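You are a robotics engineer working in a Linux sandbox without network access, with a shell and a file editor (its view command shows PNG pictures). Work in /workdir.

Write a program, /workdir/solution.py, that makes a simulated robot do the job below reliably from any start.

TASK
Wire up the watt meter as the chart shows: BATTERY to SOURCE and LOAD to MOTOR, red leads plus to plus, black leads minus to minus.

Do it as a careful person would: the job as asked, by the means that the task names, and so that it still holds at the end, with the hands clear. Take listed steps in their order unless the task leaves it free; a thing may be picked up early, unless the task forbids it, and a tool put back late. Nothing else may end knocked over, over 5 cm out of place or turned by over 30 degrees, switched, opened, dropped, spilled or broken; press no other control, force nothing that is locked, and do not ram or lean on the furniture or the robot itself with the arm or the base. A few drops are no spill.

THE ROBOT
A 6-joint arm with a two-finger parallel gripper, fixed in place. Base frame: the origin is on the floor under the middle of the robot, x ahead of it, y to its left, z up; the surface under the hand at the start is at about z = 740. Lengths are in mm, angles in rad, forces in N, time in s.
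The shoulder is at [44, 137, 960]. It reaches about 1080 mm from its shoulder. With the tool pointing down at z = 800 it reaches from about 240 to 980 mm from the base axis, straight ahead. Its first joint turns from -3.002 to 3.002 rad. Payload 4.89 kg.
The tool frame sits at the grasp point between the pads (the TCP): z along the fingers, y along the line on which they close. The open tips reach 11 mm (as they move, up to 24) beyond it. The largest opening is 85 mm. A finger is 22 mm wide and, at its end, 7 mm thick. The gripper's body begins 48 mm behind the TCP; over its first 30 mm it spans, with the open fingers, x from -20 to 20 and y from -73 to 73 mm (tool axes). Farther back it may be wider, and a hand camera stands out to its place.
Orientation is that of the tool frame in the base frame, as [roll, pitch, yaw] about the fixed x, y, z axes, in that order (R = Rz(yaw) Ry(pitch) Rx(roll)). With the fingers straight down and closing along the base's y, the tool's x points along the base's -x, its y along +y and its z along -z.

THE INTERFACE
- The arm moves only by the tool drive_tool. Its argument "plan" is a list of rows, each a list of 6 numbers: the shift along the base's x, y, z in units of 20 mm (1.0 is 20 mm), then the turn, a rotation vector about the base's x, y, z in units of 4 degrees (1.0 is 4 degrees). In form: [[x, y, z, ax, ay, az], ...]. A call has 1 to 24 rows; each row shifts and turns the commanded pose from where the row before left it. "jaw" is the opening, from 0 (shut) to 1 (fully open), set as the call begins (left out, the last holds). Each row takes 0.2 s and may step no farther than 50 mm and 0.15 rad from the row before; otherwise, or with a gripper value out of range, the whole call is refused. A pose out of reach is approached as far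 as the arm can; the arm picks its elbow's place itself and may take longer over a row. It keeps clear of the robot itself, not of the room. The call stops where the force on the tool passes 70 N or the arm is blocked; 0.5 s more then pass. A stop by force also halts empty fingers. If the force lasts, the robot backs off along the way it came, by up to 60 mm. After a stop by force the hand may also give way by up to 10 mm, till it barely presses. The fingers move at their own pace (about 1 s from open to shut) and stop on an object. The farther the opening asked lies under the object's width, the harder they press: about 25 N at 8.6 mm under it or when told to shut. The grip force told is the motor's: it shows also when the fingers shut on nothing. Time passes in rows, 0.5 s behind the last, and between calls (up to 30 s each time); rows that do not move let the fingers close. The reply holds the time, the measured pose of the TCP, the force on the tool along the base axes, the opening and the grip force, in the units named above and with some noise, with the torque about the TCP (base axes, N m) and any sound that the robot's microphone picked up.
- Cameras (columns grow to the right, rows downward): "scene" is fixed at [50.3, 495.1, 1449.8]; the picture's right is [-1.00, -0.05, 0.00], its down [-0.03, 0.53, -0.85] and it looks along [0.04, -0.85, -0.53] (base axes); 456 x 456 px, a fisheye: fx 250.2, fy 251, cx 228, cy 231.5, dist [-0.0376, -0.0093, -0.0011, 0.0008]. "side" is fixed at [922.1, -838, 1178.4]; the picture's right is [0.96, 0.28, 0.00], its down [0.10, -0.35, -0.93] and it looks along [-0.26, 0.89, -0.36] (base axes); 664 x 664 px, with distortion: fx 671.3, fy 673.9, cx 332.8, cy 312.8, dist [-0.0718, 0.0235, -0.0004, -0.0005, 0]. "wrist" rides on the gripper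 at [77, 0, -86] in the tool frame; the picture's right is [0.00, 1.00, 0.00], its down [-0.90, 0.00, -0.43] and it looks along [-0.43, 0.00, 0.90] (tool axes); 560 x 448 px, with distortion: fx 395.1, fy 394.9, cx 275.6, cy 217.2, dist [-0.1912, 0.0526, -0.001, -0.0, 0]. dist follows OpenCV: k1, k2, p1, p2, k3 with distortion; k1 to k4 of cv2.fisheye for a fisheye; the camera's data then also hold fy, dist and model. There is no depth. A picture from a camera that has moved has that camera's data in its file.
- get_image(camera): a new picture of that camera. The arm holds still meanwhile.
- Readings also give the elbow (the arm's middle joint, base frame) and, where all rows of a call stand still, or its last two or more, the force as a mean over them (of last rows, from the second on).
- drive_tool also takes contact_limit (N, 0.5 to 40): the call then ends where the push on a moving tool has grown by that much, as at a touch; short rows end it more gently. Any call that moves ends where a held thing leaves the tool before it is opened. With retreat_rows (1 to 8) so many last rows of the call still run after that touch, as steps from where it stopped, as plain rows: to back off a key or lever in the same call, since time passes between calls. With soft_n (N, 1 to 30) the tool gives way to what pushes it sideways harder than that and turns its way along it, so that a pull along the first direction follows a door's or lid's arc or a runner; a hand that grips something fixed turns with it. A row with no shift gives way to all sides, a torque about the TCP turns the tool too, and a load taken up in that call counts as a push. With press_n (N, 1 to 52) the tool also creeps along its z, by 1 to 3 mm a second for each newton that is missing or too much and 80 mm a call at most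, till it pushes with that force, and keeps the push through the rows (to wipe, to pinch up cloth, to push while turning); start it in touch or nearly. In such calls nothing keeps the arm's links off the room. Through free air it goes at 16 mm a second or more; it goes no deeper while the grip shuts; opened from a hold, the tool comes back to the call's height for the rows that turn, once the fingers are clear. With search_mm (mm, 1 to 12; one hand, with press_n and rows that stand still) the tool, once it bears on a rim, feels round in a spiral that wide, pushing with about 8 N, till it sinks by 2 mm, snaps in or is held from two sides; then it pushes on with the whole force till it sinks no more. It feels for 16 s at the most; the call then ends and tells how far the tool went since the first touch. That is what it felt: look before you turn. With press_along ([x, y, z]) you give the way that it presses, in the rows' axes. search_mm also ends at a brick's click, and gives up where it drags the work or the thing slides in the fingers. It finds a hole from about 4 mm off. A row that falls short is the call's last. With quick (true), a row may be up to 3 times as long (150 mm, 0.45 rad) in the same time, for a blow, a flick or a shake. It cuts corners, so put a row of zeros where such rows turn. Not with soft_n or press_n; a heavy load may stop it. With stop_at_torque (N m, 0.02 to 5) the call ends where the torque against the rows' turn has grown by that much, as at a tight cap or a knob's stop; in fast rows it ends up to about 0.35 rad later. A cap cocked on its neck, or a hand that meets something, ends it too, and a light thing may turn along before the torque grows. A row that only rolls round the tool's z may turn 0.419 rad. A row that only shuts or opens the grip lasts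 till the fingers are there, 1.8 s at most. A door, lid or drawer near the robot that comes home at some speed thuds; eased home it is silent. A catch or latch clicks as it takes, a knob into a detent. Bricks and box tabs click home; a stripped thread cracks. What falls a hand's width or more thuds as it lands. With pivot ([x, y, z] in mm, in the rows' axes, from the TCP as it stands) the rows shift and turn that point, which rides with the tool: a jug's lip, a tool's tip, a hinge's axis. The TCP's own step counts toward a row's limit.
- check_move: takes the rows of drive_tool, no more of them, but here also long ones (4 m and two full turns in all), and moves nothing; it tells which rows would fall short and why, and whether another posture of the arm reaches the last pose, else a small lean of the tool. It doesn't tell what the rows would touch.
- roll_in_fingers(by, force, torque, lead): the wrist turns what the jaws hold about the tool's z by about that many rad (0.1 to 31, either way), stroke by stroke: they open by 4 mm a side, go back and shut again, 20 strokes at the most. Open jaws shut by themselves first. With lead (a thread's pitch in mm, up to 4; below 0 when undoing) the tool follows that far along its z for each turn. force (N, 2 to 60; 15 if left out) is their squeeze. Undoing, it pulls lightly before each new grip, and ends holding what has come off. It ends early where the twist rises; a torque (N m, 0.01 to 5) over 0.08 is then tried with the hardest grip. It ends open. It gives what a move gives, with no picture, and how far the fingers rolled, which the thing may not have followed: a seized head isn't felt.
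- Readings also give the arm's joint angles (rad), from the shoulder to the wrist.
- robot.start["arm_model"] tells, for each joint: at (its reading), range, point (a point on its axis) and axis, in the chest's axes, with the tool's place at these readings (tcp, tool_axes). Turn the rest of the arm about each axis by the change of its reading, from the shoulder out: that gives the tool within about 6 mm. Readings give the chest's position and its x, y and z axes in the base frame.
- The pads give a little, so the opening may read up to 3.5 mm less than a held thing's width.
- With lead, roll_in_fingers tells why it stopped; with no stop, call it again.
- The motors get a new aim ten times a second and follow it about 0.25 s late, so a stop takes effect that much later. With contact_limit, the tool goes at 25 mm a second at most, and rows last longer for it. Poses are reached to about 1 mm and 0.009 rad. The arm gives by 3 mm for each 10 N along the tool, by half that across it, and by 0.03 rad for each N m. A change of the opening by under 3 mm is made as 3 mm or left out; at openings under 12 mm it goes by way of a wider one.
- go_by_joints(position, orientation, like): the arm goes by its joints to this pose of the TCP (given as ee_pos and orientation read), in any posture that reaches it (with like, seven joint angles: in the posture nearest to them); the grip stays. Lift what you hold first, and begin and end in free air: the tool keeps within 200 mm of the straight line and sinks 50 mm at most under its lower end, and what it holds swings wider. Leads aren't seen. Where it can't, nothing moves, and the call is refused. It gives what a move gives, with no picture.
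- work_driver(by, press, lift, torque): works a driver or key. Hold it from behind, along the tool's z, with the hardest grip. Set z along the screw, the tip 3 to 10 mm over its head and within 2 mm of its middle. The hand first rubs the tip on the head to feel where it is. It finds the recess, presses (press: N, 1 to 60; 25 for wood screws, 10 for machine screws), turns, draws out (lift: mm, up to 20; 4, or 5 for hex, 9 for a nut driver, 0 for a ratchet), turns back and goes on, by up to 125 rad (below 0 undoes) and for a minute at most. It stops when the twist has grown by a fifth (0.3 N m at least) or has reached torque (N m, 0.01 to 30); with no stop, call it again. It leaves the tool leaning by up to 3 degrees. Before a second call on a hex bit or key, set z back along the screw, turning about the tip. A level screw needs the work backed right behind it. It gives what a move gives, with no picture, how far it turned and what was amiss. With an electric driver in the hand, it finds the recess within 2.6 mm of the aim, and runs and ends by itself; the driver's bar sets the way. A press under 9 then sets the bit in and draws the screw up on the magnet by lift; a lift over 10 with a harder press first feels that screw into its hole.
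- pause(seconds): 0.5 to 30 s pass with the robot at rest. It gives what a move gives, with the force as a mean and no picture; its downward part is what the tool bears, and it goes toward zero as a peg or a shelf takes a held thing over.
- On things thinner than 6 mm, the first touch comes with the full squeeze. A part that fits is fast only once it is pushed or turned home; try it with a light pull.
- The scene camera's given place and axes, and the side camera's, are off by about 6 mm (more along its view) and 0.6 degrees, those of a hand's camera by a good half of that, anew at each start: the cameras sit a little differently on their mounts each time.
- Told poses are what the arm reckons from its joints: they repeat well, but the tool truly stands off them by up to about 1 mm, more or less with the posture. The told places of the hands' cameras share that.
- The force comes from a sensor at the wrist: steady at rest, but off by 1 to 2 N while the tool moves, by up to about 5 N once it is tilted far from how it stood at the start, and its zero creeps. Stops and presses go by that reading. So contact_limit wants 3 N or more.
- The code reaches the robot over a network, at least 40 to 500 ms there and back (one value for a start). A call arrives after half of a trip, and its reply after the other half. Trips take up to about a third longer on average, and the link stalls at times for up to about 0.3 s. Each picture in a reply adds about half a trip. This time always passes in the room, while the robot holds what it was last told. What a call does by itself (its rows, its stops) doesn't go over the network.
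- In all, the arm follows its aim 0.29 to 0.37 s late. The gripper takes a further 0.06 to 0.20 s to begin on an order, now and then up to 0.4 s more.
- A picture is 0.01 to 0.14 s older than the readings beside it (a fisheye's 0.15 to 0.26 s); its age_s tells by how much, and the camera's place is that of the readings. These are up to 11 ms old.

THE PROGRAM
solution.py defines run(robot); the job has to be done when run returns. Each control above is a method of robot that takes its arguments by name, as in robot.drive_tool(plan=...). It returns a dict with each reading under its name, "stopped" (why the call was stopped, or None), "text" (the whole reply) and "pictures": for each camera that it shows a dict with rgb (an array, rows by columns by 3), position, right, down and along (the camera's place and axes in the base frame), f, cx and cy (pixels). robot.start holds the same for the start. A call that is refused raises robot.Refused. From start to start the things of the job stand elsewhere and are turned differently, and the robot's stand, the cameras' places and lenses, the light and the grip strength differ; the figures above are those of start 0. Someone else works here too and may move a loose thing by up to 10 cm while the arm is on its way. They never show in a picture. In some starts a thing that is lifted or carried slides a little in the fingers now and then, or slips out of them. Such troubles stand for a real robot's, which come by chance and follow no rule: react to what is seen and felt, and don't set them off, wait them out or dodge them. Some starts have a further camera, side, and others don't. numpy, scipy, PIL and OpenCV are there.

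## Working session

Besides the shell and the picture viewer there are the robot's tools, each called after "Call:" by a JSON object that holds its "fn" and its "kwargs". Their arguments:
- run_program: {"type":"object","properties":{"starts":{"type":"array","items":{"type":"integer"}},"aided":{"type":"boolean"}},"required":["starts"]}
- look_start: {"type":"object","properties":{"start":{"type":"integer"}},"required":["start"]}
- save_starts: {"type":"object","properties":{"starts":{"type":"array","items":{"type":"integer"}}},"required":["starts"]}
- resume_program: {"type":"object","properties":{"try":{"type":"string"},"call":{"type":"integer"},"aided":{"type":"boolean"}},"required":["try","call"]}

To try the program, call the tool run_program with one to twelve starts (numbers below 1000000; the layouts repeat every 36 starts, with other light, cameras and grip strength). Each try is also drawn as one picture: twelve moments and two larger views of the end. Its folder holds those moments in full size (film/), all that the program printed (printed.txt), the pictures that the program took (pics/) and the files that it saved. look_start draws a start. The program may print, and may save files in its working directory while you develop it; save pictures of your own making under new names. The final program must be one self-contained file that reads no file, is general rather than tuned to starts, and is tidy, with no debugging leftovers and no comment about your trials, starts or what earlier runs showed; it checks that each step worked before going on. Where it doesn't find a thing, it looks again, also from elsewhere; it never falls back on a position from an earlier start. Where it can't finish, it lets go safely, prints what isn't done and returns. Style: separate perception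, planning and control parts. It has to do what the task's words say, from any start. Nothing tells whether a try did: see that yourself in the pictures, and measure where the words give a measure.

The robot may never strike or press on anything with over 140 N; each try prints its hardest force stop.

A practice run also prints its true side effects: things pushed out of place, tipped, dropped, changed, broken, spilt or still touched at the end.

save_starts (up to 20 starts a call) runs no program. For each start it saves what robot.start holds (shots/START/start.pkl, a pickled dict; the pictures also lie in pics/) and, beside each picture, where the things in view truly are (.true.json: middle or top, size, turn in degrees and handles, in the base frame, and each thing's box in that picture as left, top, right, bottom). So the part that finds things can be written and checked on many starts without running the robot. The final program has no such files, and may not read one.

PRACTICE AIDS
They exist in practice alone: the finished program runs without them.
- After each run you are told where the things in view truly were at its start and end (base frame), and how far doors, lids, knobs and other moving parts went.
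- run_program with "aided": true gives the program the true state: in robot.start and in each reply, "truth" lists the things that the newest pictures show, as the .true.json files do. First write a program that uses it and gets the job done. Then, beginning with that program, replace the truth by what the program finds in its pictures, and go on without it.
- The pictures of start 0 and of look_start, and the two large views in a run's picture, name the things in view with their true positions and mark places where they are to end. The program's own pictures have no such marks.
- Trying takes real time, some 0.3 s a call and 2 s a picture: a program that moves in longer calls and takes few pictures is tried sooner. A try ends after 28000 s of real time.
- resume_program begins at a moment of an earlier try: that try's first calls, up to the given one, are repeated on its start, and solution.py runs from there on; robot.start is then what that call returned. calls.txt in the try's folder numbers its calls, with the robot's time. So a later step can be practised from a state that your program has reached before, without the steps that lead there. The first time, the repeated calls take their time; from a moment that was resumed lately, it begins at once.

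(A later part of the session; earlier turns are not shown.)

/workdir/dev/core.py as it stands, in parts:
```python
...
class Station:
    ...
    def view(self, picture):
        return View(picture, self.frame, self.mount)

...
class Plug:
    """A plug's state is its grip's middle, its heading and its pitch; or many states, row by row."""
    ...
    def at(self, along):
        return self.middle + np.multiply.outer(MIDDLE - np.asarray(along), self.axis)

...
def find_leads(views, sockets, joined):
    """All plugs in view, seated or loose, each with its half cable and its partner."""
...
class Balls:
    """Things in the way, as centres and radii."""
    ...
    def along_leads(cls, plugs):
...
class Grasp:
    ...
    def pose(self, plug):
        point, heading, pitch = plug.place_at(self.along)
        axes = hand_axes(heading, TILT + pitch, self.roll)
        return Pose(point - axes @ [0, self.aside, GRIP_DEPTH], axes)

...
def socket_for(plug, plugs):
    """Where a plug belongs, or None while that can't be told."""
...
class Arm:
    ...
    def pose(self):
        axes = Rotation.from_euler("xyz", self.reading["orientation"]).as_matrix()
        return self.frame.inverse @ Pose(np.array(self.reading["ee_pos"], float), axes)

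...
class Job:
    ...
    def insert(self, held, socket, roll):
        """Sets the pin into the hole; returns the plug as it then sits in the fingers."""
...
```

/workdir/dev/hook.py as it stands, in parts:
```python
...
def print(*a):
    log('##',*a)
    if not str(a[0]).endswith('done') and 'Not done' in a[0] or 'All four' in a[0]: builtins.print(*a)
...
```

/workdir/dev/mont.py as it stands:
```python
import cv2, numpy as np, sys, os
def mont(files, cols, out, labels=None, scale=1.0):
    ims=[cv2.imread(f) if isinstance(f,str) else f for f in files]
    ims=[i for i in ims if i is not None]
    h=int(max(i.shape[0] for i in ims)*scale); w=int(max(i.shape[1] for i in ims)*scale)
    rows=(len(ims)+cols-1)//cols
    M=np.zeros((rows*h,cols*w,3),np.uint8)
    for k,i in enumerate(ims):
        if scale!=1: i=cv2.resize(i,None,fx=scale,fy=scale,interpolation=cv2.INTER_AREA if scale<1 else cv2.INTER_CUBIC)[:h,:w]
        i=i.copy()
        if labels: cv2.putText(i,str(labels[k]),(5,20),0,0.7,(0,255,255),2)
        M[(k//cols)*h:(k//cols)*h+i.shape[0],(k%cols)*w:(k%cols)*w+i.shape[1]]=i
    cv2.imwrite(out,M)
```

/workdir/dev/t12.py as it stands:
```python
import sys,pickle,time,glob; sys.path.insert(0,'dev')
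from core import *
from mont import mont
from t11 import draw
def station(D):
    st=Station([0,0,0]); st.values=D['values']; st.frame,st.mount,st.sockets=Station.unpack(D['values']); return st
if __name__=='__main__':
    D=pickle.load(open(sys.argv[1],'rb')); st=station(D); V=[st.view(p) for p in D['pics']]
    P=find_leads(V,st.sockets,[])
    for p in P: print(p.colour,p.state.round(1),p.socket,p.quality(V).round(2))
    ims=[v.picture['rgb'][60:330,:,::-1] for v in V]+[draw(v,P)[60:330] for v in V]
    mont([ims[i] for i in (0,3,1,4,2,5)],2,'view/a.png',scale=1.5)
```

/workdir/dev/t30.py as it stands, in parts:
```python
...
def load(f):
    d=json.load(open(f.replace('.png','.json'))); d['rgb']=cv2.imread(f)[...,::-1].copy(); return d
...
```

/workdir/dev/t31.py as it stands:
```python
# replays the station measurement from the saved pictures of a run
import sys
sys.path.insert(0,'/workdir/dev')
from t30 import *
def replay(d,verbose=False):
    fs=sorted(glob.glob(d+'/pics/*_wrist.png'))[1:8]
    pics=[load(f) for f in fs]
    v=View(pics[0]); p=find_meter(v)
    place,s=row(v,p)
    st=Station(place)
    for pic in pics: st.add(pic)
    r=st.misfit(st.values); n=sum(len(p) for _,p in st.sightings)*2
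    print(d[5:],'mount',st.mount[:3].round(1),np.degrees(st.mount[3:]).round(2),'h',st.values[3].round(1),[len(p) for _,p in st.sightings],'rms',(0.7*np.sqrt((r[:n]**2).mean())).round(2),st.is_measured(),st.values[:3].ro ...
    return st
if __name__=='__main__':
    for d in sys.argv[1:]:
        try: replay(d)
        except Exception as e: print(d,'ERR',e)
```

```bash
cd /workdir && cat src/50_arm.py src/60_job.py; cat dev/t33.py; cat dev/build.sh; ls runs | tail -50
```

```text
# ======================================================================================
# Control: the arm
# ======================================================================================

class Arm:
    """Moves the tool and takes pictures; poses and forces are in the frame that is set."""

    def __init__(self, robot):
        self.robot, self.reading, self.frame = robot, robot.start, Pose()
        self.camera = self.pose.inverse @ View(robot.start["pictures"]["wrist"]).pose
        self.snapped = False

    @property
    def pose(self):
        axes = Rotation.from_euler("xyz", self.reading["orientation"]).as_matrix()
        return self.frame.inverse @ Pose(np.array(self.reading["ee_pos"], float), axes)

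    @property
    def force(self):
        return np.array(self.reading["force"], float) @ self.frame.R

    @property
    def opening(self):
        return self.reading["grip_width"]

    def picture(self):
        """A picture of the hand camera, with the corners of the fingers that it shows."""
        fingers = [self.frame @ self.pose @ corners(box) for box in hand_boxes(self.opening)]
        return dict(self.robot.get_image(camera="wrist")["pictures"]["wrist"], fingers=fingers)

    def rows(self, poses, step=40.0, turn_step=0.12):
        rows = []
        for start, end in zip([self.pose, *poses], poses):
            shift, spin = (self.frame @ start).way_to(self.frame @ end)
            count = int(max(np.linalg.norm(shift) / step, np.linalg.norm(spin) / turn_step)) + 1
            rows += [(np.r_[shift / 20, np.degrees(spin) / 4] / count).tolist()] * count
        return rows

    def can_reach(self, *poses, margin=10.0):
        base = self.frame.inverse.p
        farther = [pose.shifted(margin * unit((pose.p - base) * (1, 1, 0))) for pose in poses]
        return not self.robot.check_move(plan=self.rows(farther, 500, 1.0)).get("would fall short")

    def drive(self, rows, **options):
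        """Runs the rows; False if something stopped them."""
        for first in range(0, len(rows), 24):
            self.reading = self.robot.drive_tool(plan=rows[first:first + 24], **options)
            self.snapped |= "snap" in str(self.reading.get("heard"))
            if self.reading["stopped"]:
                return False
        return True

    def go(self, *poses, step=40.0, **options):
        """Goes through the poses in straight lines and comes to rest; True if the last one was reached."""
        if not self.drive(self.rows([*poses, poses[-1]], step), **options):
            return False
        shift, spin = self.pose.way_to(poses[-1])
        return np.linalg.norm(shift) < 8 and np.linalg.norm(spin) < 0.06

    def shift(self, by, step=40.0, **options):
        return self.drive(self.rows([self.pose.shifted(by)], step), **options)

    def swing(self, pivot, rotation):
        """Turns the tool about a point."""
        turned = Pose(pivot + rotation @ (self.pose.p - pivot), rotation @ self.pose.R)
        return self.drive(self.rows([turned], turn_step=0.02))

    def set_jaws(self, opening):
        self.drive([[0.0] * 6], jaw=min(opening / 85, 1.0))

    def looking_from(self, place, heading=0.0, tilt=0.0, roll=0.0):
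        axes = hand_axes(heading, tilt, roll)
        return Pose(np.asarray(place, float) - axes @ self.camera.p, axes)

    def looking_at(self, target, distance, heading=0.0, tilt=0.0):
        line_of_sight = hand_axes(heading, tilt) @ self.camera.R @ Z
        return self.looking_from(target - distance * line_of_sight, heading, tilt)


# ======================================================================================
# Control: the job
# ======================================================================================

SEARCH_AZIMUTHS = (0, 35, 70, 35, 0, -35, -70)
SOCKET_LOOKS = ((-110, 330, -15, 10), (-175, 210, 30, 15), (-110, 210, -35, 15), (0, 200, 0, 25),
                (90, 210, 35, 15), (150, 210, -35, 20))            # x looked at, distance, heading, tilt
SURVEY_LOOKS = ((-180, -155, 420, -12, 0), (-45, -155, 420, -12, 3), (90, -155, 420, -12, 10))
FURTHER_LOOKS = ((-200, -290, 360, -12, 0), (-40, -290, 360, -12, 0), (120, -290, 360, -12, 10))
CARRY_HEIGHT, CLEAR_HEIGHT = 60.0, 170.0
STANDOFF = 58.0      # of a held pin from its socket, while it is looked at
ENTERED = 4.5        # a pin that gets this far past the box's front is in the hole
GIVE = 0.3           # mm that the arm yields per N
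LIGHT_PUSH, FIRM_PUSH = 17.0, 32.0
MOST_STEPS = 32


class Setback(Exception):
    """A step didn't work out; a new look tells how to go on."""


class Stuck(Exception):
    """The hand can't go on without tearing at something."""


class Job:
    def __init__(self, robot):
        self.robot, self.arm, self.station = robot, Arm(robot), None
        self.open = CHART     # the connections not yet seen to be made
        self.joined = []      # pairs of sockets that were last given or seen with the two ends of one lead
        self.tried = []       # earlier steps
        self.trail = []       # poses that a held plug has come through

    # ---- looking

    def look(self):
        return self.station.view(self.arm.picture())

    def meter_guesses(self):
        for picture in sorted(self.robot.start["pictures"].values(), key=lambda picture: -picture["f"]):
            yield find_meter(View(picture))
        for azimuth in SEARCH_AZIMUTHS:
            self.arm.frame = Pose()
            self.arm.go(Pose(turn(Z, azimuth) @ [560, 0, 1110], hand_axes(azimuth - 90, 10)))
            yield find_meter(View(self.arm.picture()))

    def measure_station(self):
        arm = self.arm
        for guess in filter(lambda place: place is not None, self.meter_guesses()):
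            arm.frame = bench_frame(guess)
            arm.go(arm.looking_from([0, -170, 420]))
            view = View(arm.picture())
            place = find_meter(view)
            place = find_socket_row(view, guess if place is None else place)
            if place is None:
                continue
            self.station = Station(place)
            self.station.add(view.picture)
            for x, distance, heading, tilt in SOCKET_LOOKS:
                arm.frame = self.station.frame
                arm.go(arm.looking_at(x * X + SOCKET_HEIGHT * Z, distance, heading, tilt))
                self.station.add(arm.picture())
            arm.frame = self.station.frame
            if self.station.is_measured():
                return True
        return False

    def survey(self, aside):
        """The plugs, from a row of views; from a second row as well if a lead isn't seen whole."""
        arm, views = self.arm, []
        for looks in (SURVEY_LOOKS, FURTHER_LOOKS):
            for *place, tilt, roll in sorted(looks, reverse=bool(arm.pose.p[0] > -45)):
                arm.go(arm.looking_from(place + aside * X, 0, tilt, roll), jaw=1.0)
                views.append(self.look())
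            plugs = find_leads(views, self.station.sockets, self.joined)
            if sum(plug.partner is not None for plug in plugs) == len(SOCKETS):
                break
        self.joined = [{plug.socket, plug.partner.socket} for plug in plugs
                       if plug.partner and plug.socket and plug.partner.socket]
        self.open = open_connections(plugs)
        return plugs

    def plug_below(self, plug):
        """The plug under the hand, as a close picture shows it."""
        view = self.look()
        if plug.middle[2] < PLUG_RADIUS + 2 and abs(plug.state[4]) < 6:
            plug = Plug(plug.colour, plug.state * (1, 1, 0, 1, 0) + (0, 0, PLUG_RADIUS, 0, 0))
        seen = plug.fitted([view], leeway=(15, 15, 0.3, 40, 1))
        body, pin = seen.quality([view])
        if body < 0.3 or pin < 0.1 or np.linalg.norm(seen.tip - plug.tip) > 8:
            raise Setback("the plug isn't where it was seen")
        return seen

    def held_plug(self, expected):
        """The plug in the fingers, in the tool frame, as a new picture shows it."""
        view, pose = self.look(), self.arm.pose
        plug = expected.seen_from(pose.inverse).fitted([view], leeway=(6, 6, 1.5, 4, 20))
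        if min(plug.quality([view])) < 0.2:
            raise Setback("the plug isn't seen in the fingers")
        return plug.seen_from(pose)

    # ---- handling

    def travel(self, *poses, **options):
        if not self.arm.go(*poses, **options):
            raise Setback(self.arm.reading["stopped"] or "a pose is out of reach")

    def holds_plug(self):
        return 8.5 < self.arm.opening < 13.5

    def check_hold(self):
        if not self.holds_plug():
            raise Setback("the fingers don't hold the plug alone")

    def hover(self, step):
        self.travel(step.poses()[0], jaw=step.grasp.opening / 85)

    def take_hold(self, pose):
        arm = self.arm
        self.travel(pose @ Pose(-55 * Z), step=15)
        self.travel(pose @ Pose(-10 * Z), step=5, contact_limit=5)
        arm.go(pose @ Pose(1.5 * Z), step=1.2, contact_limit=3)
        if (pose.inverse @ arm.pose).p[2] < -3:
            raise Setback("something lies under the fingers")
        arm.set_jaws(0)
        arm.snapped = False

    def pick_up(self, step):
        """Returns the plug in the tool frame."""
        self.hover(step)
        plug = step.plug if step.plug.socket else self.plug_below(step.plug)
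        self.take_hold(step.grasp.pose(plug))
        self.check_hold()
        held = plug.seen_from(self.arm.pose)
        return Plug.pointing(held.colour, held.tip * (1, 0, 1), unit(held.axis * (1, 0, 1)))

    def carry_to(self, pose):
        self.trail.append(self.arm.pose)
        self.travel(pose, step=12, contact_limit=8)
        self.check_hold()

    def pull_out(self, shift):
        self.travel(self.arm.pose.shifted(shift), step=2, contact_limit=35)
        self.check_hold()

    def carry(self, held, socket):
        """Brings the held plug in front of the socket; returns the roll with which the arm reaches it."""
        arm = self.arm
        ends = {roll: aiming_pose(held, socket + PIN * Y, roll) for roll in ROLLS}
        roll = next((roll for roll, end in ends.items() if arm.can_reach(end, end @ Pose(-HOVER * Z))), ROLLS[-1])
        middle = arm.pose @ held.middle
        ahead = aiming_pose(held, socket - STANDOFF * Y, roll)
        self.carry_to(arm.pose.shifted([0, min(0, -60 - middle[1]), CARRY_HEIGHT - middle[2]]))
        self.carry_to(ahead.shifted((CARRY_HEIGHT - SOCKET_HEIGHT) * Z))
        self.carry_to(ahead)
        self.trail.append(arm.pose)
        return roll

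    def insert(self, held, socket, roll):
        """Sets the pin into the hole; returns the plug as it then sits in the fingers."""
        arm = self.arm
        for rise in (0.8, 3.5, -2, 6):
            held = self.held_plug(held)
            aim = socket + rise * Z
            self.travel(aiming_pose(held, aim - 7 * Y, roll), step=5, contact_limit=8)
            self.check_hold()
            arm.go(aiming_pose(held, aim + 8 * Y, roll), step=1.2, contact_limit=12)
            self.check_hold()
            if (arm.pose @ held.tip)[1] > ENTERED:
                self.trail.clear()
                return held
            self.travel(aiming_pose(held, socket - STANDOFF * Y, roll), step=12)
        raise Setback("the pin doesn't find the hole")

    def push(self, held, limit):
        """Pushes bit by bit up to the limit; a plug that has snapped in is only pushed to its stop."""
        arm = self.arm
        while -arm.force[1] < (LIGHT_PUSH if arm.snapped else limit) and (arm.pose @ held.tip)[1] < PIN + 3:
            if not (self.holds_plug() and arm.shift(2 * Y, step=1.1)):
                break

    def wiggle(self, socket):
        for axis, angle in ((X, 3), (Z, 2)):
            if self.holds_plug() and not self.arm.snapped:
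                for part in (1, -2, 1):
                    self.arm.swing(socket, turn(axis, part * angle))

    def push_home(self, held, socket):
        arm = self.arm
        self.push(held, LIGHT_PUSH)
        for _ in range(2):
            if not arm.snapped:
                self.wiggle(socket)
                self.push(held, FIRM_PUSH)
        arm.shift(GIVE * min(arm.force[1], 0) * Y)
        if not arm.snapped:
            raise Setback("the plug hasn't snapped in")

    def plug_in(self, step):
        socket = self.station.sockets[step.socket]
        held = self.pick_up(step)
        if step.plug.socket != step.socket:
            if step.plug.socket:
                self.pull_out(step.shift)
            else:
                self.carry_to(self.arm.pose.shifted(step.shift))
            held = self.insert(held, socket, self.carry(held, socket))
            if step.plug.partner.socket:
                self.joined.append({step.socket, step.plug.partner.socket})
        self.push_home(held, socket)

    def drag(self, step):
        arm = self.arm
        self.hover(step)
        self.take_hold(step.grasp.pose(step.plug))
        if not 1 < arm.opening < 6:
            raise Setback("the fingers don't hold the lead alone")
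        self.travel(arm.pose.shifted(2 * Z), arm.pose.shifted(step.shift + 2 * Z), step=5, contact_limit=5)

    def let_go(self):
        """Opens the fingers and lifts the hand; a plug that is still in the air is first put back."""
        arm = self.arm
        if self.trail and arm.opening > 2:
            arm.go(*reversed(self.trail), step=12, contact_limit=8)
        self.trail.clear()
        arm.set_jaws(max(22, arm.opening + 4))
        self.rise()

    def rise(self):
        """Lifts the hand above the leads' reach; a cable that clings to it is given slack till it slips off."""
        arm = self.arm
        for limit in (8, 8, 8, 8, 14, 14, 25, 25):
            arm.go(arm.pose @ Pose(min(0, arm.pose.p[2] - CLEAR_HEIGHT) * Z), step=5, contact_limit=limit)
            if not arm.reading["stopped"]:
                return
            arm.set_jaws(16)
            arm.shift(np.clip(3 * arm.force, -15, 15) * (1, 1, 0), step=5, contact_limit=8)
        raise Stuck("the hand is caught in a lead")

    # ---- the whole

    def next_step(self):
        """Looks, if need be from several places, until a step is found or the job is seen to be done."""
        for aside in (0, 45, -45):
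            plugs = self.survey(aside)
            if not self.open:
                return None
            for step in possible_steps(plugs, self.tried):
                if self.arm.can_reach(*step.poses()):
                    return step
        return None

    def do(self, step):
        name = step.socket or f"dragging a {step.plug.colour} plug clear"
        self.tried.append(step)
        try:
            if step.socket:
                self.plug_in(step)
            else:
                self.drag(step)
            print(f"{name}: done")
        except (Setback, self.robot.Refused) as trouble:
            print(f"{name}: {trouble}")
        finally:
            self.let_go()

    def wire_up(self):
        if not self.measure_station():
            print("The meter and its sockets weren't found.")
            return
        while (step := self.next_step()) and len(self.tried) < MOST_STEPS:
            self.do(step)


def run(robot):
    job = Job(robot)
    try:
        job.wire_up()
    except (Stuck, robot.Refused) as trouble:
        print(f"Stopped: {trouble}")
    for one, other in job.open:
        print(f"Not done: the {colour_of(one)} lead from {one} to {other}.")
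    if not job.open:
        print("All four leads are plugged in as the chart shows.")
import sys
sys.path.insert(0,'/workdir/dev')
from t32 import *
d=sys.argv[1]; st,S=surveys(d)
for i in map(int,sys.argv[2].split(',')):
    P=find_leads(S[i],st.sockets,[]); print('survey',i); seen=set()
    for s in possible_steps(P,[]):
        k=(id(s.plug),s.socket)
        if k in seen: continue
        seen.add(k); B=Balls.along_leads([p for p in P if p is not s.plug])
        print('  ',s.plug.colour,s.plug.state,s.socket,s.shift,tuple(vars(s.grasp).values()),'cost %.1f room %.1f'%(s.cost,s.grasp.room(s.plug,B)))
#!/bin/bash
# build.sh [extra dev files...]: concatenates the parts into solution.py
cd /workdir; cat src/*.py > dev/core.py; cat dev/core.py "$@" > solution.py; python3 -m py_compile solution.py
026_start144
026_start180
026_start216
026_start36
026_start72
027_start109
027_start110
027_start111
027_start112
027_start113
027_start114
027_start115
027_start116
027_start117
027_start252
027_start288
027_start324
028_start2016
028_start2017
028_start2018
028_start2019
028_start2020
028_start2021
028_start2022
028_start2023
028_start2024
028_start2025
028_start2026
028_start2027
029_start2028
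029_start2029
029_start2030
029_start2031
029_start2032
029_start2033
029_start2034
029_start2035
029_start2036
029_start2037
029_start2038
029_start2039
030_start2039
031_start131
031_start167
031_start203
031_start239
031_start275
031_start311
031_start347
031_start95
```

```bash
cd /workdir && cat dev/t32.py; python3 dev/t33.py runs/029_start2039 0,1,2; cat runs/029_start2039/printed.txt | head -30; python3 dev/t32.py runs/029_start2039 -260 260 0
```

```text
# usage: run_dir x0 x1 ; rectified crops of all surveys of a clean run, with the plugs found
import sys
sys.path.insert(0,'/workdir/dev')
from t31 import *
from mont import mont
np.set_printoptions(suppress=True,precision=1,linewidth=200)
def surveys(d):
    st=replay(d); out=[]; cur=[]
    for f in sorted(glob.glob(d+'/pics/*_wrist.png'))[8:]:
        v=st.view(load(f)); v.name=f[-13:-10]
        if v.pose.p[2]>400:
            if len(cur)>=3: out.append(cur); cur=[]
            cur.append(v)
        elif v.pose.p[2]>340: cur.append(v)
        elif cur: out.append(cur); cur=[]
    if cur: out.append(cur)
    return st,out
def crop(V,P,x0,x1,label,k=0.6):
    v=min(V[:3],key=lambda v:abs(v.pose.p[0]-(x0+x1)/2))
    G=grid(np.arange(30,-260,-k),np.arange(x0,x1,k),[15])[:,:,0][...,[1,0,2]]
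    im=np.ascontiguousarray(v.sample(np.asarray(v.picture['rgb'],np.float32),G).astype(np.uint8)[...,::-1])
    def px(q):
        c=v.pose.p; q=c+(q-c)*((15-c[2])/(q[...,2:]-c[2])); return np.stack([(q[...,0]-x0)/k,(30-q[...,1])/k],-1)
    for p in P:
        for q in px(p.at([0,16,43,54])): cv2.circle(im,tuple(q.round().astype(int)),2,(0,255,0),-1)
        for q in px(p.cable): cv2.circle(im,tuple(q.round().astype(int)),1,(255,255,0),-1)
    cv2.putText(im,label,(5,im.shape[0]-10),0,0.5,(255,0,0),1); return im
if __name__=='__main__':
    d=sys.argv[1]; x0,x1=map(float,sys.argv[2:4]); st,S=surveys(d); ims=[]
    for i,V in enumerate(S):
        if len(sys.argv)>4 and str(i) not in sys.argv[4].split(','): continue
        P=find_leads(V,st.sockets,[])
        print(i,V[0].name,len(V),[(p.colour[0],p.socket and p.socket[0]+p.socket[-1] or p.state,p.partner is not None) for p in P])
        ims.append(crop(V,P,x0,x1,'%d %s'%(i,V[0].name)))
    mont(ims,max(1,min(len(ims),int(1700/((x1-x0)/0.6)))),'view/a.png')
029_start2039 mount [ 3.3 -0.   2.4] [-0.1 -0.2  0.1] h 740.0 [6, 3, 4, 4, 4, 4] rms 0.13 True [799.1   8.1 315. ]
survey 0
   black [150.5 -78.7   5.5 -15.1   1.2] LOAD - [0. 0. 3.] (33, 24, 0, 0.0) cost 4.3 room 32.6
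   red [-157.2  -95.     6.8   10.8   -2.5] SOURCE + [0. 0. 3.] (33, 24, 0, 0.0) cost 4.6 room 18.8
   red [ 47.2 -89.6   6.5 -32.9  -0.6] MOTOR + [0. 0. 3.] (33, 24, 0, 0.0) cost 5.1 room 34.2
   black [-114.2  -63.2    6.5   -0.9   -1.9] BATTERY - [0. 0. 3.] (33, 24, 0, 0.0) cost 5.6 room 19.2
   red [ -6.9 -58.5   6.5 -33.5  -1.2] LOAD + [0. 0. 3.] (33, 24, 0, 0.0) cost 6.3 room 12.5
   black [210.  -94.5   7.  -17.   -5. ] MOTOR - [0. 0. 3.] (33, 24, 0, 0.0) cost 6.8 room 34.2
   red [-218.3 -106.     6.    10.8   -1.9] BATTERY + [0. 0. 3.] (33, 24, 0, 0.0) cost 6.9 room 33.9
   black [-48.6 -68.3   7.    0.2  -4.4] SOURCE - [0. 0. 3.] (33, 24, 0, 0.0) cost 7.7 room 4.5
   black [150.5 -78.7   5.5 -15.1   1.2] None [ -9.1 -33.8  -0. ] (75, 20, 0.0, 0.0) cost 18.4 room 39.6
   red [-157.2  -95.     6.8   10.8   -2.5] None [-11.5 -33.   -0. ] (75, 20, 0.0, 0.0) cost 18.8 room 11.3
   red [ 47.2 -89.6   6.5 -32.9  -0.6] None [-19.  -29.4  -0. ] (75, 20, 0.0, 0.0) cost 19.1 room 41.4
   black [-114.2  -63.2    6.5   -0.9   -1.9] None [ 17.  -30.6  -0. ] (75, 20, 0.0, 0.0) cost 19.8 room 15.9
   black [210.  -94.5   7.  -17.   -5. ] None [-10.2 -33.5  -0. ] (75, 20, 0.0, 0.0) cost 20.8 room 40.8
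   red [-218.3 -106.     6.    10.8   -1.9] None [  6.5 -34.4  -0. ] (75, 20, 0.0, 0.0) cost 20.9 room 41.1
   black [-48.6 -68.3   7.    0.2  -4.4] None [-30.4  17.4   0. ] (2, 20, 0.0, 0.0) cost 28.7 room 17.1
   red [ -6.9 -58.5   6.5 -33.5  -1.2] None [ 49.1 -98.4  -0. ] (75, 20, 0.0, 0.0) cost 43.9 room -3.5
survey 1
   black [191.3 -98.4   5.  -58.8  -1.9] MOTOR - [0. 0. 3.] (33, 24, 0, 0.0) cost -8.0 room 56.2
   red [-156.9  -95.1    7.2   10.8   -2.5] SOURCE + [0. 0. 3.] (33, 24, 0, 0.0) cost 4.6 room 18.2
   black [-114.2  -62.7    5.    -0.9   -1.9] BATTERY - [0. 0. 3.] (33, 24, 0, 0.0) cost 5.6 room 18.1
   black [191.3 -98.4   5.  -58.8  -1.9] None [-29.9 -18.2  -0. ] (75, 20, 0.0, 0.0) cost 6.0 room 46.6
   red [-218.1 -105.9    6.5   10.8   -3.1] BATTERY + [0. 0. 3.] (33, 24, 0, 0.0) cost 6.9 room 34.0
   black [-48.3 -68.    6.2  -0.2  -4.4] SOURCE - [0. 0. 3.] (33, 24, 0, 0.0) cost 7.7 room 4.5
   red [ 47.7 -89.3   5.5 -32.9  -0.6] None [-29.9 -46.2  -0. ] (75, 20, 0.0, 0.0) cost 17.6 room 10.1
   red [-156.9  -95.1    7.2   10.8   -2.5] None [-11.5 -33.   -0. ] (75, 20, 0.0, 0.0) cost 18.8 room 11.6
   black [-114.2  -62.7    5.    -0.9   -1.9] None [ 17.  -30.6  -0. ] (75, 20, 0.0, 0.0) cost 19.8 room 15.0
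   red [-218.1 -105.9    6.5   10.8   -3.1] None [  6.5 -34.4  -0. ] (75, 20, 0.0, 0.0) cost 20.9 room 40.6
   red [ -6.7 -58.4   5.8 -33.5  -0.6] LOAD + [0. 0. 3.] (33, 24, 0, 0.0) cost 27.3 room 12.1
   black [-48.3 -68.    6.2  -0.2  -4.4] None [-30.2  17.6   0. ] (2, 20, 0.0, 0.0) cost 28.4 room 16.9
   red [ 47.7 -89.3   5.5 -32.9  -0.6] MOTOR + [-13.6 -21.    3. ] (37, 24, -3, 0.0) cost 33.3 room -4.6
   red [ -6.7 -58.4   5.8 -33.5  -0.6] None [  -6.7 -109.8   -0. ] (155, 20, 0.0, 0.0) cost 64.3 room -2.2
survey 2
   red [-157.3  -94.7    5.8   10.8   -3.8] SOURCE + [0. 0. 3.] (33, 24, 0, 0.0) cost 4.6 room 18.9
   black [-114.2  -63.     5.5   -1.5   -0.6] BATTERY - [0. 0. 3.] (33, 24, 0, 0.0) cost 5.6 room 19.1
   red [-218.4 -105.7    5.5   10.8   -2.5] BATTERY + [0. 0. 3.] (33, 24, 0, 0.0) cost 6.9 room 34.0
   red [ 47.4 -89.5   6.  -33.5  -1.2] MOTOR + [-13.8 -20.8   3. ] (33, 24, 0, 0.0) cost 7.1 room 8.9
   black [-48.7 -68.3   6.8  -0.4  -4.4] SOURCE - [0. 0. 3.] (33, 24, 0, 0.0) cost 7.7 room 4.6
   red [ 47.4 -89.5   6.  -33.5  -1.2] None [-19.3 -29.2  -0. ] (75, 20, 0.0, 0.0) cost 17.1 room 40.7
   red [-157.3  -94.7    5.8   10.8   -3.8] None [-11.5 -33.   -0. ] (75, 20, 0.0, 0.0) cost 18.8 room 11.4
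   black [-114.2  -63.     5.5   -1.5   -0.6] None [ 16.7 -30.8  -0. ] (75, 20, 0.0, 0.0) cost 19.8 room 16.1
   red [-218.4 -105.7    5.5   10.8   -2.5] None [  6.5 -34.4  -0. ] (75, 20, 0.0, 0.0) cost 20.9 room 40.4
   red [ -6.7 -58.3   6.2 -33.5  -1.9] LOAD + [0. 0. 3.] (33, 24, 0, 0.0) cost 27.3 room 12.7
   black [-48.7 -68.3   6.8  -0.4  -4.4] None [-30.2  17.7   0. ] (2, 20, 0.0, 0.0) cost 28.7 room 16.9
   red [ -6.7 -58.3   6.2 -33.5  -1.9] None [ 49.1 -98.4  -0. ] (75, 20, 0.0, 0.0) cost 64.1 room -3.2
LOAD -: done
MOTOR -: done
SOURCE +: done
BATTERY +: done
BATTERY -: done
MOTOR +: done
LOAD +: done
SOURCE -: something lies under the fingers
Not done: the black lead from BATTERY - to SOURCE -.
029_start2039 mount [ 3.3 -0.   2.4] [-0.1 -0.2  0.1] h 740.0 [6, 3, 4, 4, 4, 4] rms 0.13 True [799.1   8.1 315. ]
0 020 3 [('r', array([-218.3, -106. ,    6. ,   10.8,   -1.9]), True), ('r', array([-157.2,  -95. ,    6.8,   10.8,   -2.5]), True), ('r', array([ 47.2, -89.6,   6.5, -32.9,  -0.6]), True), ('r', array([ -6.9, -58.5,   6.5, -33.5,  -1.2]), True), ('b', array([-114.2,  -63.2,    6.5,   -0.9,   -1.9]), True), ('b', array([210. , -94.5,   7. , -17. ,  -5. ]), True), ('b', array([-48.6, -68.3,   7. ,   0.2,  -4.4]), True), ('b', array([150.5, -78.7,   5.5, -15.1,   1.2]), True)]
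```

View /workdir/view/a.png

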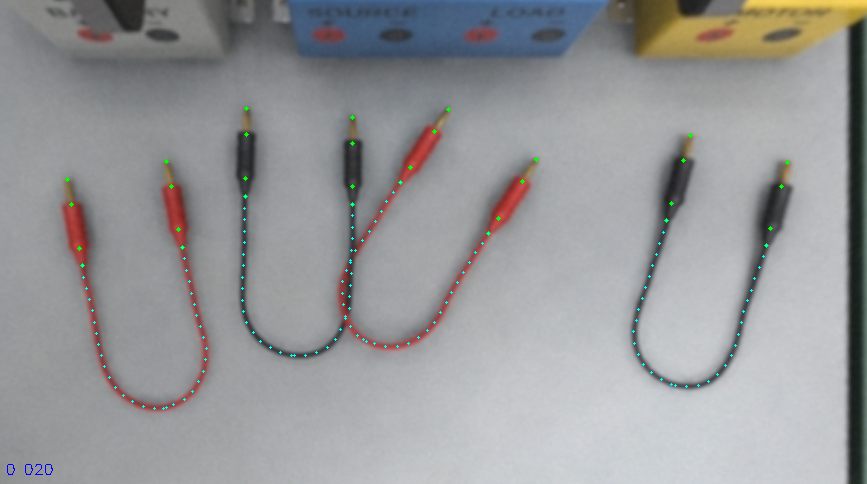

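```bash
cd /workdir && cat dev/hook.py | head -80; cat dev/t17.py; ls runs/019_* -d | head -20; ls runs | sed 's/_start/ /' | awk '{print $1, $2%36}' | awk '{a[$1]=a[$1]" "$2} END{for(k in a) print k, a[k]}' | sort
```

```text
# ---------------- development logging ----------------
import pickle, time, builtins
np.set_printoptions(suppress=True,precision=1,linewidth=220)
LOG=None; CALLS=[0]
def log(*a):
    global LOG
    LOG=LOG or open('log.txt','w'); builtins.print(*a,file=LOG); LOG.flush()
def print(*a):
    log('##',*a)
    if not str(a[0]).endswith('done') and 'Not done' in a[0] or 'All four' in a[0]: builtins.print(*a)
class Spy:
    def __init__(s,r): s.r=r; s.start=r.start; s.truth=None; s.Refused=r.Refused
    def __getattr__(s,k):
        def f(**kw):
            CALLS[0]+=1; r=getattr(s.r,k)(**kw)
            if k=='get_image': s.truth=r.get('truth')
            return r
        return f
_drive=Arm.drive
def drive(s,rows,**o):
    r=_drive(s,rows,**o); l=s.reading
    if s.pose.p[2]<130 or l['stopped']:
        log('   c%d'%CALLS[0],'t',l['t'],s.pose.p,'F',s.force,'w',l['grip_width'],l['grasp_force'],o or '',(l['stopped'] or '').replace('the force on the tool','F')[:90],l.get('heard',''))
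    return r
Arm.drive=drive
def desc(p): return f"{p.colour[0]}{p.state}{p.socket or ''}"
_fl=find_leads; NS=[0]
def find_leads(views,sockets,joined):
    t=time.process_time(); P=_fl(views,sockets,joined); NS[0]+=1
    pickle.dump(dict(values=JOB[0].station.values,pics=[v.picture for v in views],truth=JOB[0].arm.robot.truth),open('s%02d.pkl'%NS[0],'wb'))
    log('SURVEY',NS[0],'call',CALLS[0],'cpu %.1f'%(time.process_time()-t),len(P),'plugs; seated',[(p.socket[0]+p.socket[-1],round(float(p.tip[1]),1),round(float(p.quality(views)[0]),2)) for p in P if p.socket],'unpaired',sum(p.partner is None for p in P))
    return P
_do=Job.do
def do(s,st):
    B=Balls.along_leads([p for p in LAST[0] if p is not st.plug])
    log('STEP',desc(st.plug),'->',st.socket or 'DRAG %s'%st.shift,tuple(vars(st.grasp).values()),'cost %.1f room %.1f'%(st.cost,st.grasp.room(st.plug,B)),'covered',B.cover(st.plug),'call',CALLS[0]); return _do(s,st)
Job.do=do
_ps=possible_steps; LAST=[0]
def possible_steps(plugs,*a):
    LAST[0]=plugs; t=time.process_time(); r=_ps(plugs,*a); log('   plan cpu %.1f'%(time.process_time()-t),len(r)); return r
_hp=Job.held_plug; NH=[0]
def held_plug(s,e):
    _look=s.look
    def look():
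        v=_look(); NH[0]+=1; pickle.dump(dict(values=s.station.values,pic=v.picture,pose=(s.arm.pose.p,s.arm.pose.R),exp=(e.colour,e.state),truth=s.arm.robot.truth),open('h%02d.pkl'%NH[0],'wb')); return v
    s.look=look
    try: h=_hp(s,e)
    finally: del s.look
    R=hand_axes(0,TILT)
    log('   held',NH[0],'tip',R@h.tip,'expected',R@e.tip,'angles',angles_of(R@h.axis)); return h
Job.held_plug=held_plug
_init=Job.__init__; JOB=[0]
def init(s,r): _init(s,Spy(r)); JOB[0]=s
Job.__init__=init
_ms=Job.measure_station
def ms(s):
    r=_ms(s)
    if r: log('STATION',s.station.values[:7],s.station.values[7:10]*1000,'res %.2f'%(np.abs(s.station.misfit(s.station.values)[:-31]).mean()*.7))
    return r
Job.measure_station=ms
_sw=Arm.swing
def sw(s,*a):
    log('   WIGGLE'); return _sw(s,*a)
Arm.swing=sw
import sys,pickle,time,glob; sys.path.insert(0,'dev')
from core import *
from t12 import station
from t11 import draw
from mont import mont
np.set_printoptions(suppress=True,precision=1,linewidth=200)
# usage: x0 x1 files...   (rectified crop of the view nearest to the middle)
x0,x1=map(float,sys.argv[1:3]); ims=[]
for f in sys.argv[3:]:
    D=pickle.load(open(f,'rb')); st=station(D); V=[st.view(p) for p in D['pics']]; P=find_leads(V,st.sockets,[])
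    v=min(V[:3],key=lambda v:abs(v.pose.p[0]-(x0+x1)/2))
    G=grid(np.arange(30,-290,-0.6),np.arange(x0,x1,0.6),[15])[:,:,0][...,[1,0,2]]
    im=np.ascontiguousarray(v.sample(np.asarray(v.picture['rgb'],np.float32),G).astype(np.uint8)[...,::-1])
    def px(q):
        c=v.pose.p; q=c+(q-c)*((15-c[2])/(q[...,2:]-c[2])); return np.stack([(q[...,0]-x0)/0.6,(30-q[...,1])/0.6],-1)
    for p in P:
        for q in px(p.at([0,16,43,54])): cv2.circle(im,tuple(q.round().astype(int)),2,(0,255,0),-1)
        for q in px(p.cable): cv2.circle(im,tuple(q.round().astype(int)),1,(255,255,0),-1)
    cv2.putText(im,f[-14:-4],(5,425),0,0.5,(255,0,0),1); ims.append(im)
    if D['truth']:
        T=[st.frame.inverse@t['centre'] for t in D['truth'] if 'plug' in t['name']]
        print(f[-14:-4],len(P),[(p.socket[0]+p.socket[-1],round(float(p.tip[1]),1),round(float(min(T,key=lambda t:np.linalg.norm(t-p.middle))[1]+28),1)) for p in P if p.socket])
mont(ims,max(1,min(len(ims),int(1700/((x1-x0)/0.6)))),'view/a.png')
runs/019_start1001
runs/019_start1002
runs/019_start1003
runs/019_start1004
runs/019_start1005
runs/019_start1006
runs/019_start1007
runs/019_start1008
runs/019_start1009
runs/019_start1010
runs/019_start139
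runs/019_start142
003  0
004  0
005  1 3 5 8 12 15 16 18 21 24 29 33
006  0
007  0 12 16 5
008  0
009  14 15 16 19 20 22 24 28 29 30 6 8
010  5
011  0 20 24 28
012  20
013  20
014  0 1 2 20 28 3
015  10 11 12 13 14 15 4 5 6 7 8 9
016  16 17 18 19 21 22 23 25
017  18 26 27 31 32 33 34 35
018  33 22 26 27 31 32 34 35 5 11 18 24
019  29 30 31 32 33 34 35 0 1 2 31 34
021  3 4 6 7 8 9 10 12
022  8
023  10
024  10
025  12
026  0 0 0 0 0 0
027  1 2 3 4 5 6 7 8 9 0 0 0
028  0 1 2 3 4 5 6 7 8 9 10 11
029  12 13 14 15 16 17 18 19 20 21 22 23
030  23
031  23 23 23 23 23 23 23 23
```

```bash
cd /workdir && dev/build.sh && cat > dev/t40.py <<'EOF'
import sys,pickle,glob,os; sys.path.insert(0,'/workdir/dev')
from t32 import *
from t12 import station
out={}
for lay in range(36):
    d=f'runs/028_start{2016+lay}' if lay<12 else f'runs/029_start{2016+lay}' if lay<24 else None
    if d:
        st=replay(d); V=[st.view(load(f)) for f in sorted(glob.glob(d+'/pics/*_wrist.png'))[8:] ]
        V=[v for v in V if v.pose.p[2]>400][:3]
    else:
        c=[r for r in sorted(glob.glob('runs/01[5-9]_start*')+glob.glob('runs/009_start*')) if int(r.split('start')[1])%36==lay and os.path.exists(r+'/s01.pkl')]
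        if not c: print(lay,'none'); continue
        D=pickle.load(open(c[-1]+'/s01.pkl','rb'))
        try: st=station(D); V=[st.view(p) for p in D['pics']]
        except Exception as e: print(lay,c[-1],e); continue
    P=find_leads(V,st.sockets,[])
    out[lay]=[(p.colour,p.state,p.cable,P.index(p.partner) if p.partner else None) for p in P]
    row=[]
    for p in P:
        O=[o for o in P if o not in (p,p.partner)]
        B=Balls.along_leads(O)
        n=(np.linalg.norm(p.cable[:,None,:2]-B.centres[:,:2],axis=-1).min(1)<6).sum()
        if n: row.append((socket_for(p,P),int(n)))
    print(lay,len(P),row,flush=True)
pickle.dump(out,open('dev/firsts.pkl','wb'))
EOF
timeout 570 python3 dev/t40.py 2>&1 | grep -v mount
```

```text
0 8 []
1 8 []
2 8 []
3 8 []
4 8 []
5 8 []
6 8 [('MOTOR +', 4), ('LOAD +', 2), ('LOAD -', 4)]
7 8 []
8 8 [('BATTERY +', 2), ('SOURCE +', 2), ('BATTERY -', 4)]
9 8 []
10 8 []
11 8 []
12 8 []
13 8 []
14 8 [('BATTERY +', 2), ('SOURCE -', 3)]
15 8 [('MOTOR +', 1), ('LOAD -', 1)]
16 8 [('BATTERY -', 1)]
17 8 []
18 8 []
19 8 [('MOTOR +', 3), ('SOURCE -', 2), ('LOAD -', 2)]
20 8 [('LOAD +', 1), ('SOURCE -', 2)]
21 8 [('LOAD +', 8), ('SOURCE -', 7)]
22 8 [('LOAD +', 5), ('BATTERY -', 1), ('SOURCE -', 4)]
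23 8 [('LOAD +', 8), ('SOURCE -', 8)]
24 8 [('MOTOR +', 2), ('LOAD +', 1), ('LOAD -', 1)]
25 8 []
26 8 [('LOAD +', 4), ('SOURCE -', 4)]
27 8 []
28 none
29 8 [('LOAD +', 2), ('SOURCE -', 2)]
30 8 [('MOTOR +', 2), ('SOURCE -', 2)]
31 8 []
32 8 []
33 8 [('LOAD +', 2), ('BATTERY -', 3), ('SOURCE -', 2)]
34 8 []
35 8 [('SOURCE +', 5), ('BATTERY -', 5)]
```

```bash
cd /workdir && grep "^STEP\|^##" runs/031_start347/log.txt runs/031_start95/log.txt | grep -v ": done" | cut -c1-160; for s in 2037 2038; do cat runs/029_start$s/printed.txt | tr '\n' ';'; echo; done; cat > dev/t41.py <<'EOF'
import sys,pickle; sys.path.insert(0,'/workdir/dev')
from core import *
from mont import mont
F=pickle.load(open('dev/firsts.pkl','rb')); ims=[]
for lay in map(int,sys.argv[1].split(',')):
    im=np.full((400,800,3),255,np.uint8); px=lambda q:(np.c_[q[:,0]*1.5+400,-q[:,1]*1.5+10]*16).astype(np.int32)
    for c,s,cab,_ in F[lay]:
        col=(0,0,255) if c=='red' else (0,0,0); p=Plug(c,s)
        cv2.polylines(im,[px(cab)],False,col,2,cv2.LINE_AA,4); cv2.polylines(im,[px(p.at([16,50]))],False,col,14,cv2.LINE_AA,4); cv2.polylines(im,[px(p.at([0,16]))],False,(0,200,255),4,cv2.LINE_AA,4)
    cv2.putText(im,str(lay),(5,390),0,0.8,(255,0,0),2); ims.append(im)
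mont(ims,2,'view/a.png')
EOF
python3 dev/t41.py 21,22,23,26,35,6
```

```text
runs/031_start347/log.txt:STEP r[ -6.8 -58.1   6.  -33.5  -0.6] -> LOAD + (33, 24, 0, 0.0) cost -8.0 room 12.3 covered False call 21
runs/031_start347/log.txt:STEP b[  0.5 -36.7   9.5   7.8 -18.8] -> SOURCE - (37, 24, -3, 0.0) cost 9.7 room -2.1 covered False call 53
runs/031_start347/log.txt:## SOURCE -: stopped in row 9: the force on the tool changed by as much as was asked; the commanded pose now lies on the row's line, a
runs/031_start347/log.txt:STEP b[  0.3 -37.2   9.5   8.4 -18.1] -> DRAG [-27.4 -21.7  -0. ] (155, 20, 0.0, 0.0) cost 12.3 room 4.6 covered False call 67
runs/031_start347/log.txt:STEP b[ -2.2 -58.2  10.    4.6 -17.5] -> SOURCE - (30, 24, -3, 0.0) cost 4.6 room -0.5 covered False call 83
runs/031_start347/log.txt:STEP r[ 85.4 -54.6   5.2 -23.6   0. ] -> MOTOR + (33, 24, 0, 0.0) cost -8.0 room 16.8 covered False call 115
runs/031_start347/log.txt:STEP b[-93.6 -84.6   5.5  61.2  -1.9] -> BATTERY - (33, 24, 0, 0.0) cost -8.0 room 22.1 covered False call 147
runs/031_start347/log.txt:STEP r[-157.3  -94.7    5.2   10.8   -2.5] -> SOURCE + (33, 24, 0, 0.0) cost 2.6 room 27.0 covered False call 178
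runs/031_start347/log.txt:STEP r[-194.  -107.9    5.5   64.9   -2.5] -> BATTERY + (33, 24, 0, 0.0) cost -8.0 room 25.1 covered False call 210
runs/031_start347/log.txt:STEP b[150.7 -78.8   6.  -15.6  -1.2] -> LOAD - (37, 24, 0, 0.0) cost 3.7 room 3.1 covered False call 241
runs/031_start347/log.txt:STEP b[192.  -98.5   5.  -58.8  -1.2] -> MOTOR - (33, 24, 0, 0.0) cost -8.0 room 18.1 covered False call 272
runs/031_start347/log.txt:## All four leads are plugged in as the chart shows.
runs/031_start95/log.txt:STEP b[-48.4 -68.    6.8  -0.2  -5. ] -> SOURCE - (33, 24, 0, 0.0) cost -8.0 room 4.8 covered False call 21
runs/031_start95/log.txt:STEP r[ -8.5 -68.1   6.2 -26.8  -2.5] -> DRAG [-54.9  -3.1  -0. ] (155, 20, 0.0, 0.0) cost 23.6 room -0.7 covered False call 53
runs/031_start95/log.txt:STEP r[-50.  -83.2   6.8 -45.2  -3.8] -> LOAD + (33, 24, 0, 0.0) cost -8.0 room 10.5 covered False call 69
runs/031_start95/log.txt:STEP r[ 79.9 -49.9   6.2  -5.9  -1.2] -> MOTOR + (33, 24, 0, 0.0) cost -8.0 room 18.2 covered False call 101
runs/031_start95/log.txt:STEP b[-114.   -58.6    6.    26.8   -1.2] -> BATTERY - (33, 24, 0, 0.0) cost -8.0 room 24.6 covered False call 132
runs/031_start95/log.txt:STEP r[-157.1  -94.9    6.5   10.8   -1.9] -> SOURCE + (37, 24, -3, 0.0) cost 10.3 room 1.2 covered False call 167
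runs/031_start95/log.txt:STEP r[-192.7 -108.7    5.5   65.5   -1.9] -> BATTERY + (33, 24, 0, 0.0) cost -8.0 room 20.8 covered False call 199
runs/031_start95/log.txt:STEP b[151.3 -78.4   5.2 -16.9  -5. ] -> DRAG [-23.2 -76.6  -0. ] (75, 20, 0.0, 0.0) cost 17.5 room 3.2 covered True call 231
runs/031_start95/log.txt:STEP b[ 124.5 -151.1    5.5   -8.2    1.2] -> LOAD - (33, 24, 0, 0.0) cost 4.0 room 25.3 covered False call 247
runs/031_start95/log.txt:STEP b[ 184.7 -125.8    2.2  -69.9   -1.2] -> MOTOR - (33, 24, 0, 0.0) cost -8.0 room 24.0 covered False call 279
runs/031_start95/log.txt:## All four leads are plugged in as the chart shows.
LOAD -: done;MOTOR -: done;BATTERY -: done;SOURCE -: done;SOURCE +: done;BATTERY +: done;MOTOR +: done;LOAD +: done;All four leads are plugged in as the chart shows.;
BATTERY -: done;SOURCE -: done;MOTOR +: done;LOAD +: done;SOURCE +: done;BATTERY +: done;LOAD -: done;MOTOR -: done;All four leads are plugged in as the chart shows.;
```

View /workdir/view/a.png

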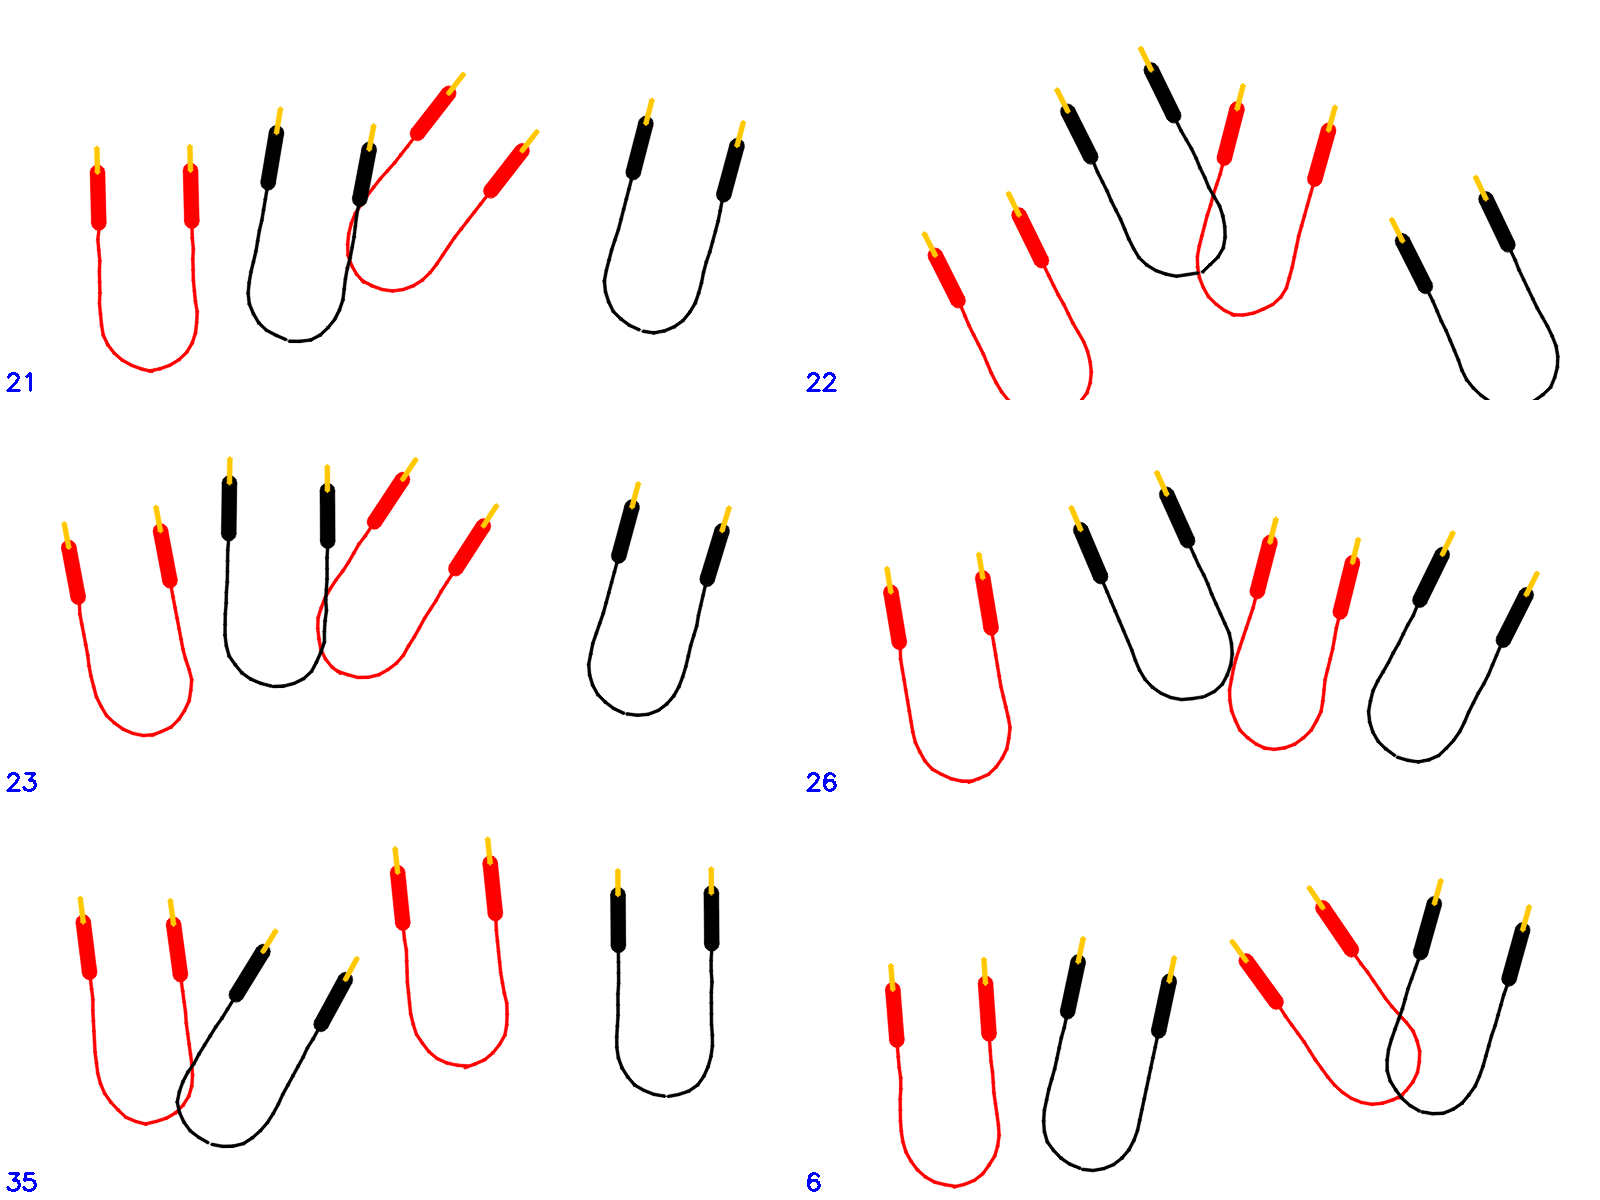

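```bash
cd /workdir && cat > dev/t42.py <<'EOF'
import sys,pickle,glob,os; sys.path.insert(0,'/workdir/dev')
from t32 import *
from t12 import station
for f in sys.argv[1:]:
    D=pickle.load(open(f,'rb')); st=station(D); V=[st.view(p) for p in D['pics']]
    P=find_leads(V,st.sockets,[]); row=[]
    for p in P:
        if p.socket: continue
        O=[o for o in P if o not in (p,p.partner)]
        B=Balls.along_leads(O)
        n=(np.linalg.norm(p.cable[:,None,:2]-B.centres[:,:2],axis=-1).min(1)<6).sum()
        m=(np.linalg.norm(p.cable[:,None]-B.centres,axis=-1).min(1)<8).sum()
        if n: row.append((socket_for(p,P),int(n),int(m)))
    print(f,[p.socket for p in P if p.socket],row,flush=True)
EOF
python3 dev/t42.py runs/031_start*/s01.pkl runs/031_start*/s02.pkl; python3 dev/t17.py -170 130 runs/031_start{95,131,167,239}/s02.pkl runs/031_start{95,131,167,239}/s04.pkl >/dev/null
```

```text
runs/031_start131/s01.pkl [] [('LOAD +', 7, 9), ('SOURCE -', 8, 9)]
runs/031_start167/s01.pkl [] [('LOAD +', 9, 9), ('SOURCE -', 8, 9)]
runs/031_start203/s01.pkl [] [('LOAD +', 8, 9), ('SOURCE -', 8, 9)]
runs/031_start239/s01.pkl [] [('LOAD +', 8, 9), ('SOURCE -', 7, 9)]
runs/031_start275/s01.pkl [] [('LOAD +', 8, 9), ('SOURCE -', 8, 9)]
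runs/031_start311/s01.pkl [] [('LOAD +', 8, 9), ('SOURCE -', 8, 9)]
runs/031_start347/s01.pkl [] [('LOAD +', 6, 8), ('SOURCE -', 6, 9)]
runs/031_start95/s01.pkl [] [('LOAD +', 8, 8), ('SOURCE -', 8, 8)]
runs/031_start131/s02.pkl ['SOURCE -'] [('LOAD +', 4, 2), ('BATTERY -', 2, 2)]
runs/031_start167/s02.pkl ['LOAD +'] [('SOURCE -', 8, 9)]
runs/031_start203/s02.pkl ['SOURCE -'] [('LOAD +', 4, 2), ('BATTERY -', 2, 2)]
runs/031_start239/s02.pkl ['LOAD +'] [('SOURCE -', 9, 9)]
runs/031_start275/s02.pkl ['LOAD +'] [('SOURCE -', 9, 9)]
runs/031_start311/s02.pkl ['SOURCE -'] [('LOAD +', 4, 2), ('BATTERY -', 2, 2)]
runs/031_start347/s02.pkl ['LOAD +'] [('SOURCE -', 8, 9)]
runs/031_start95/s02.pkl ['SOURCE -'] [('LOAD +', 4, 2), ('BATTERY -', 2, 2)]
```

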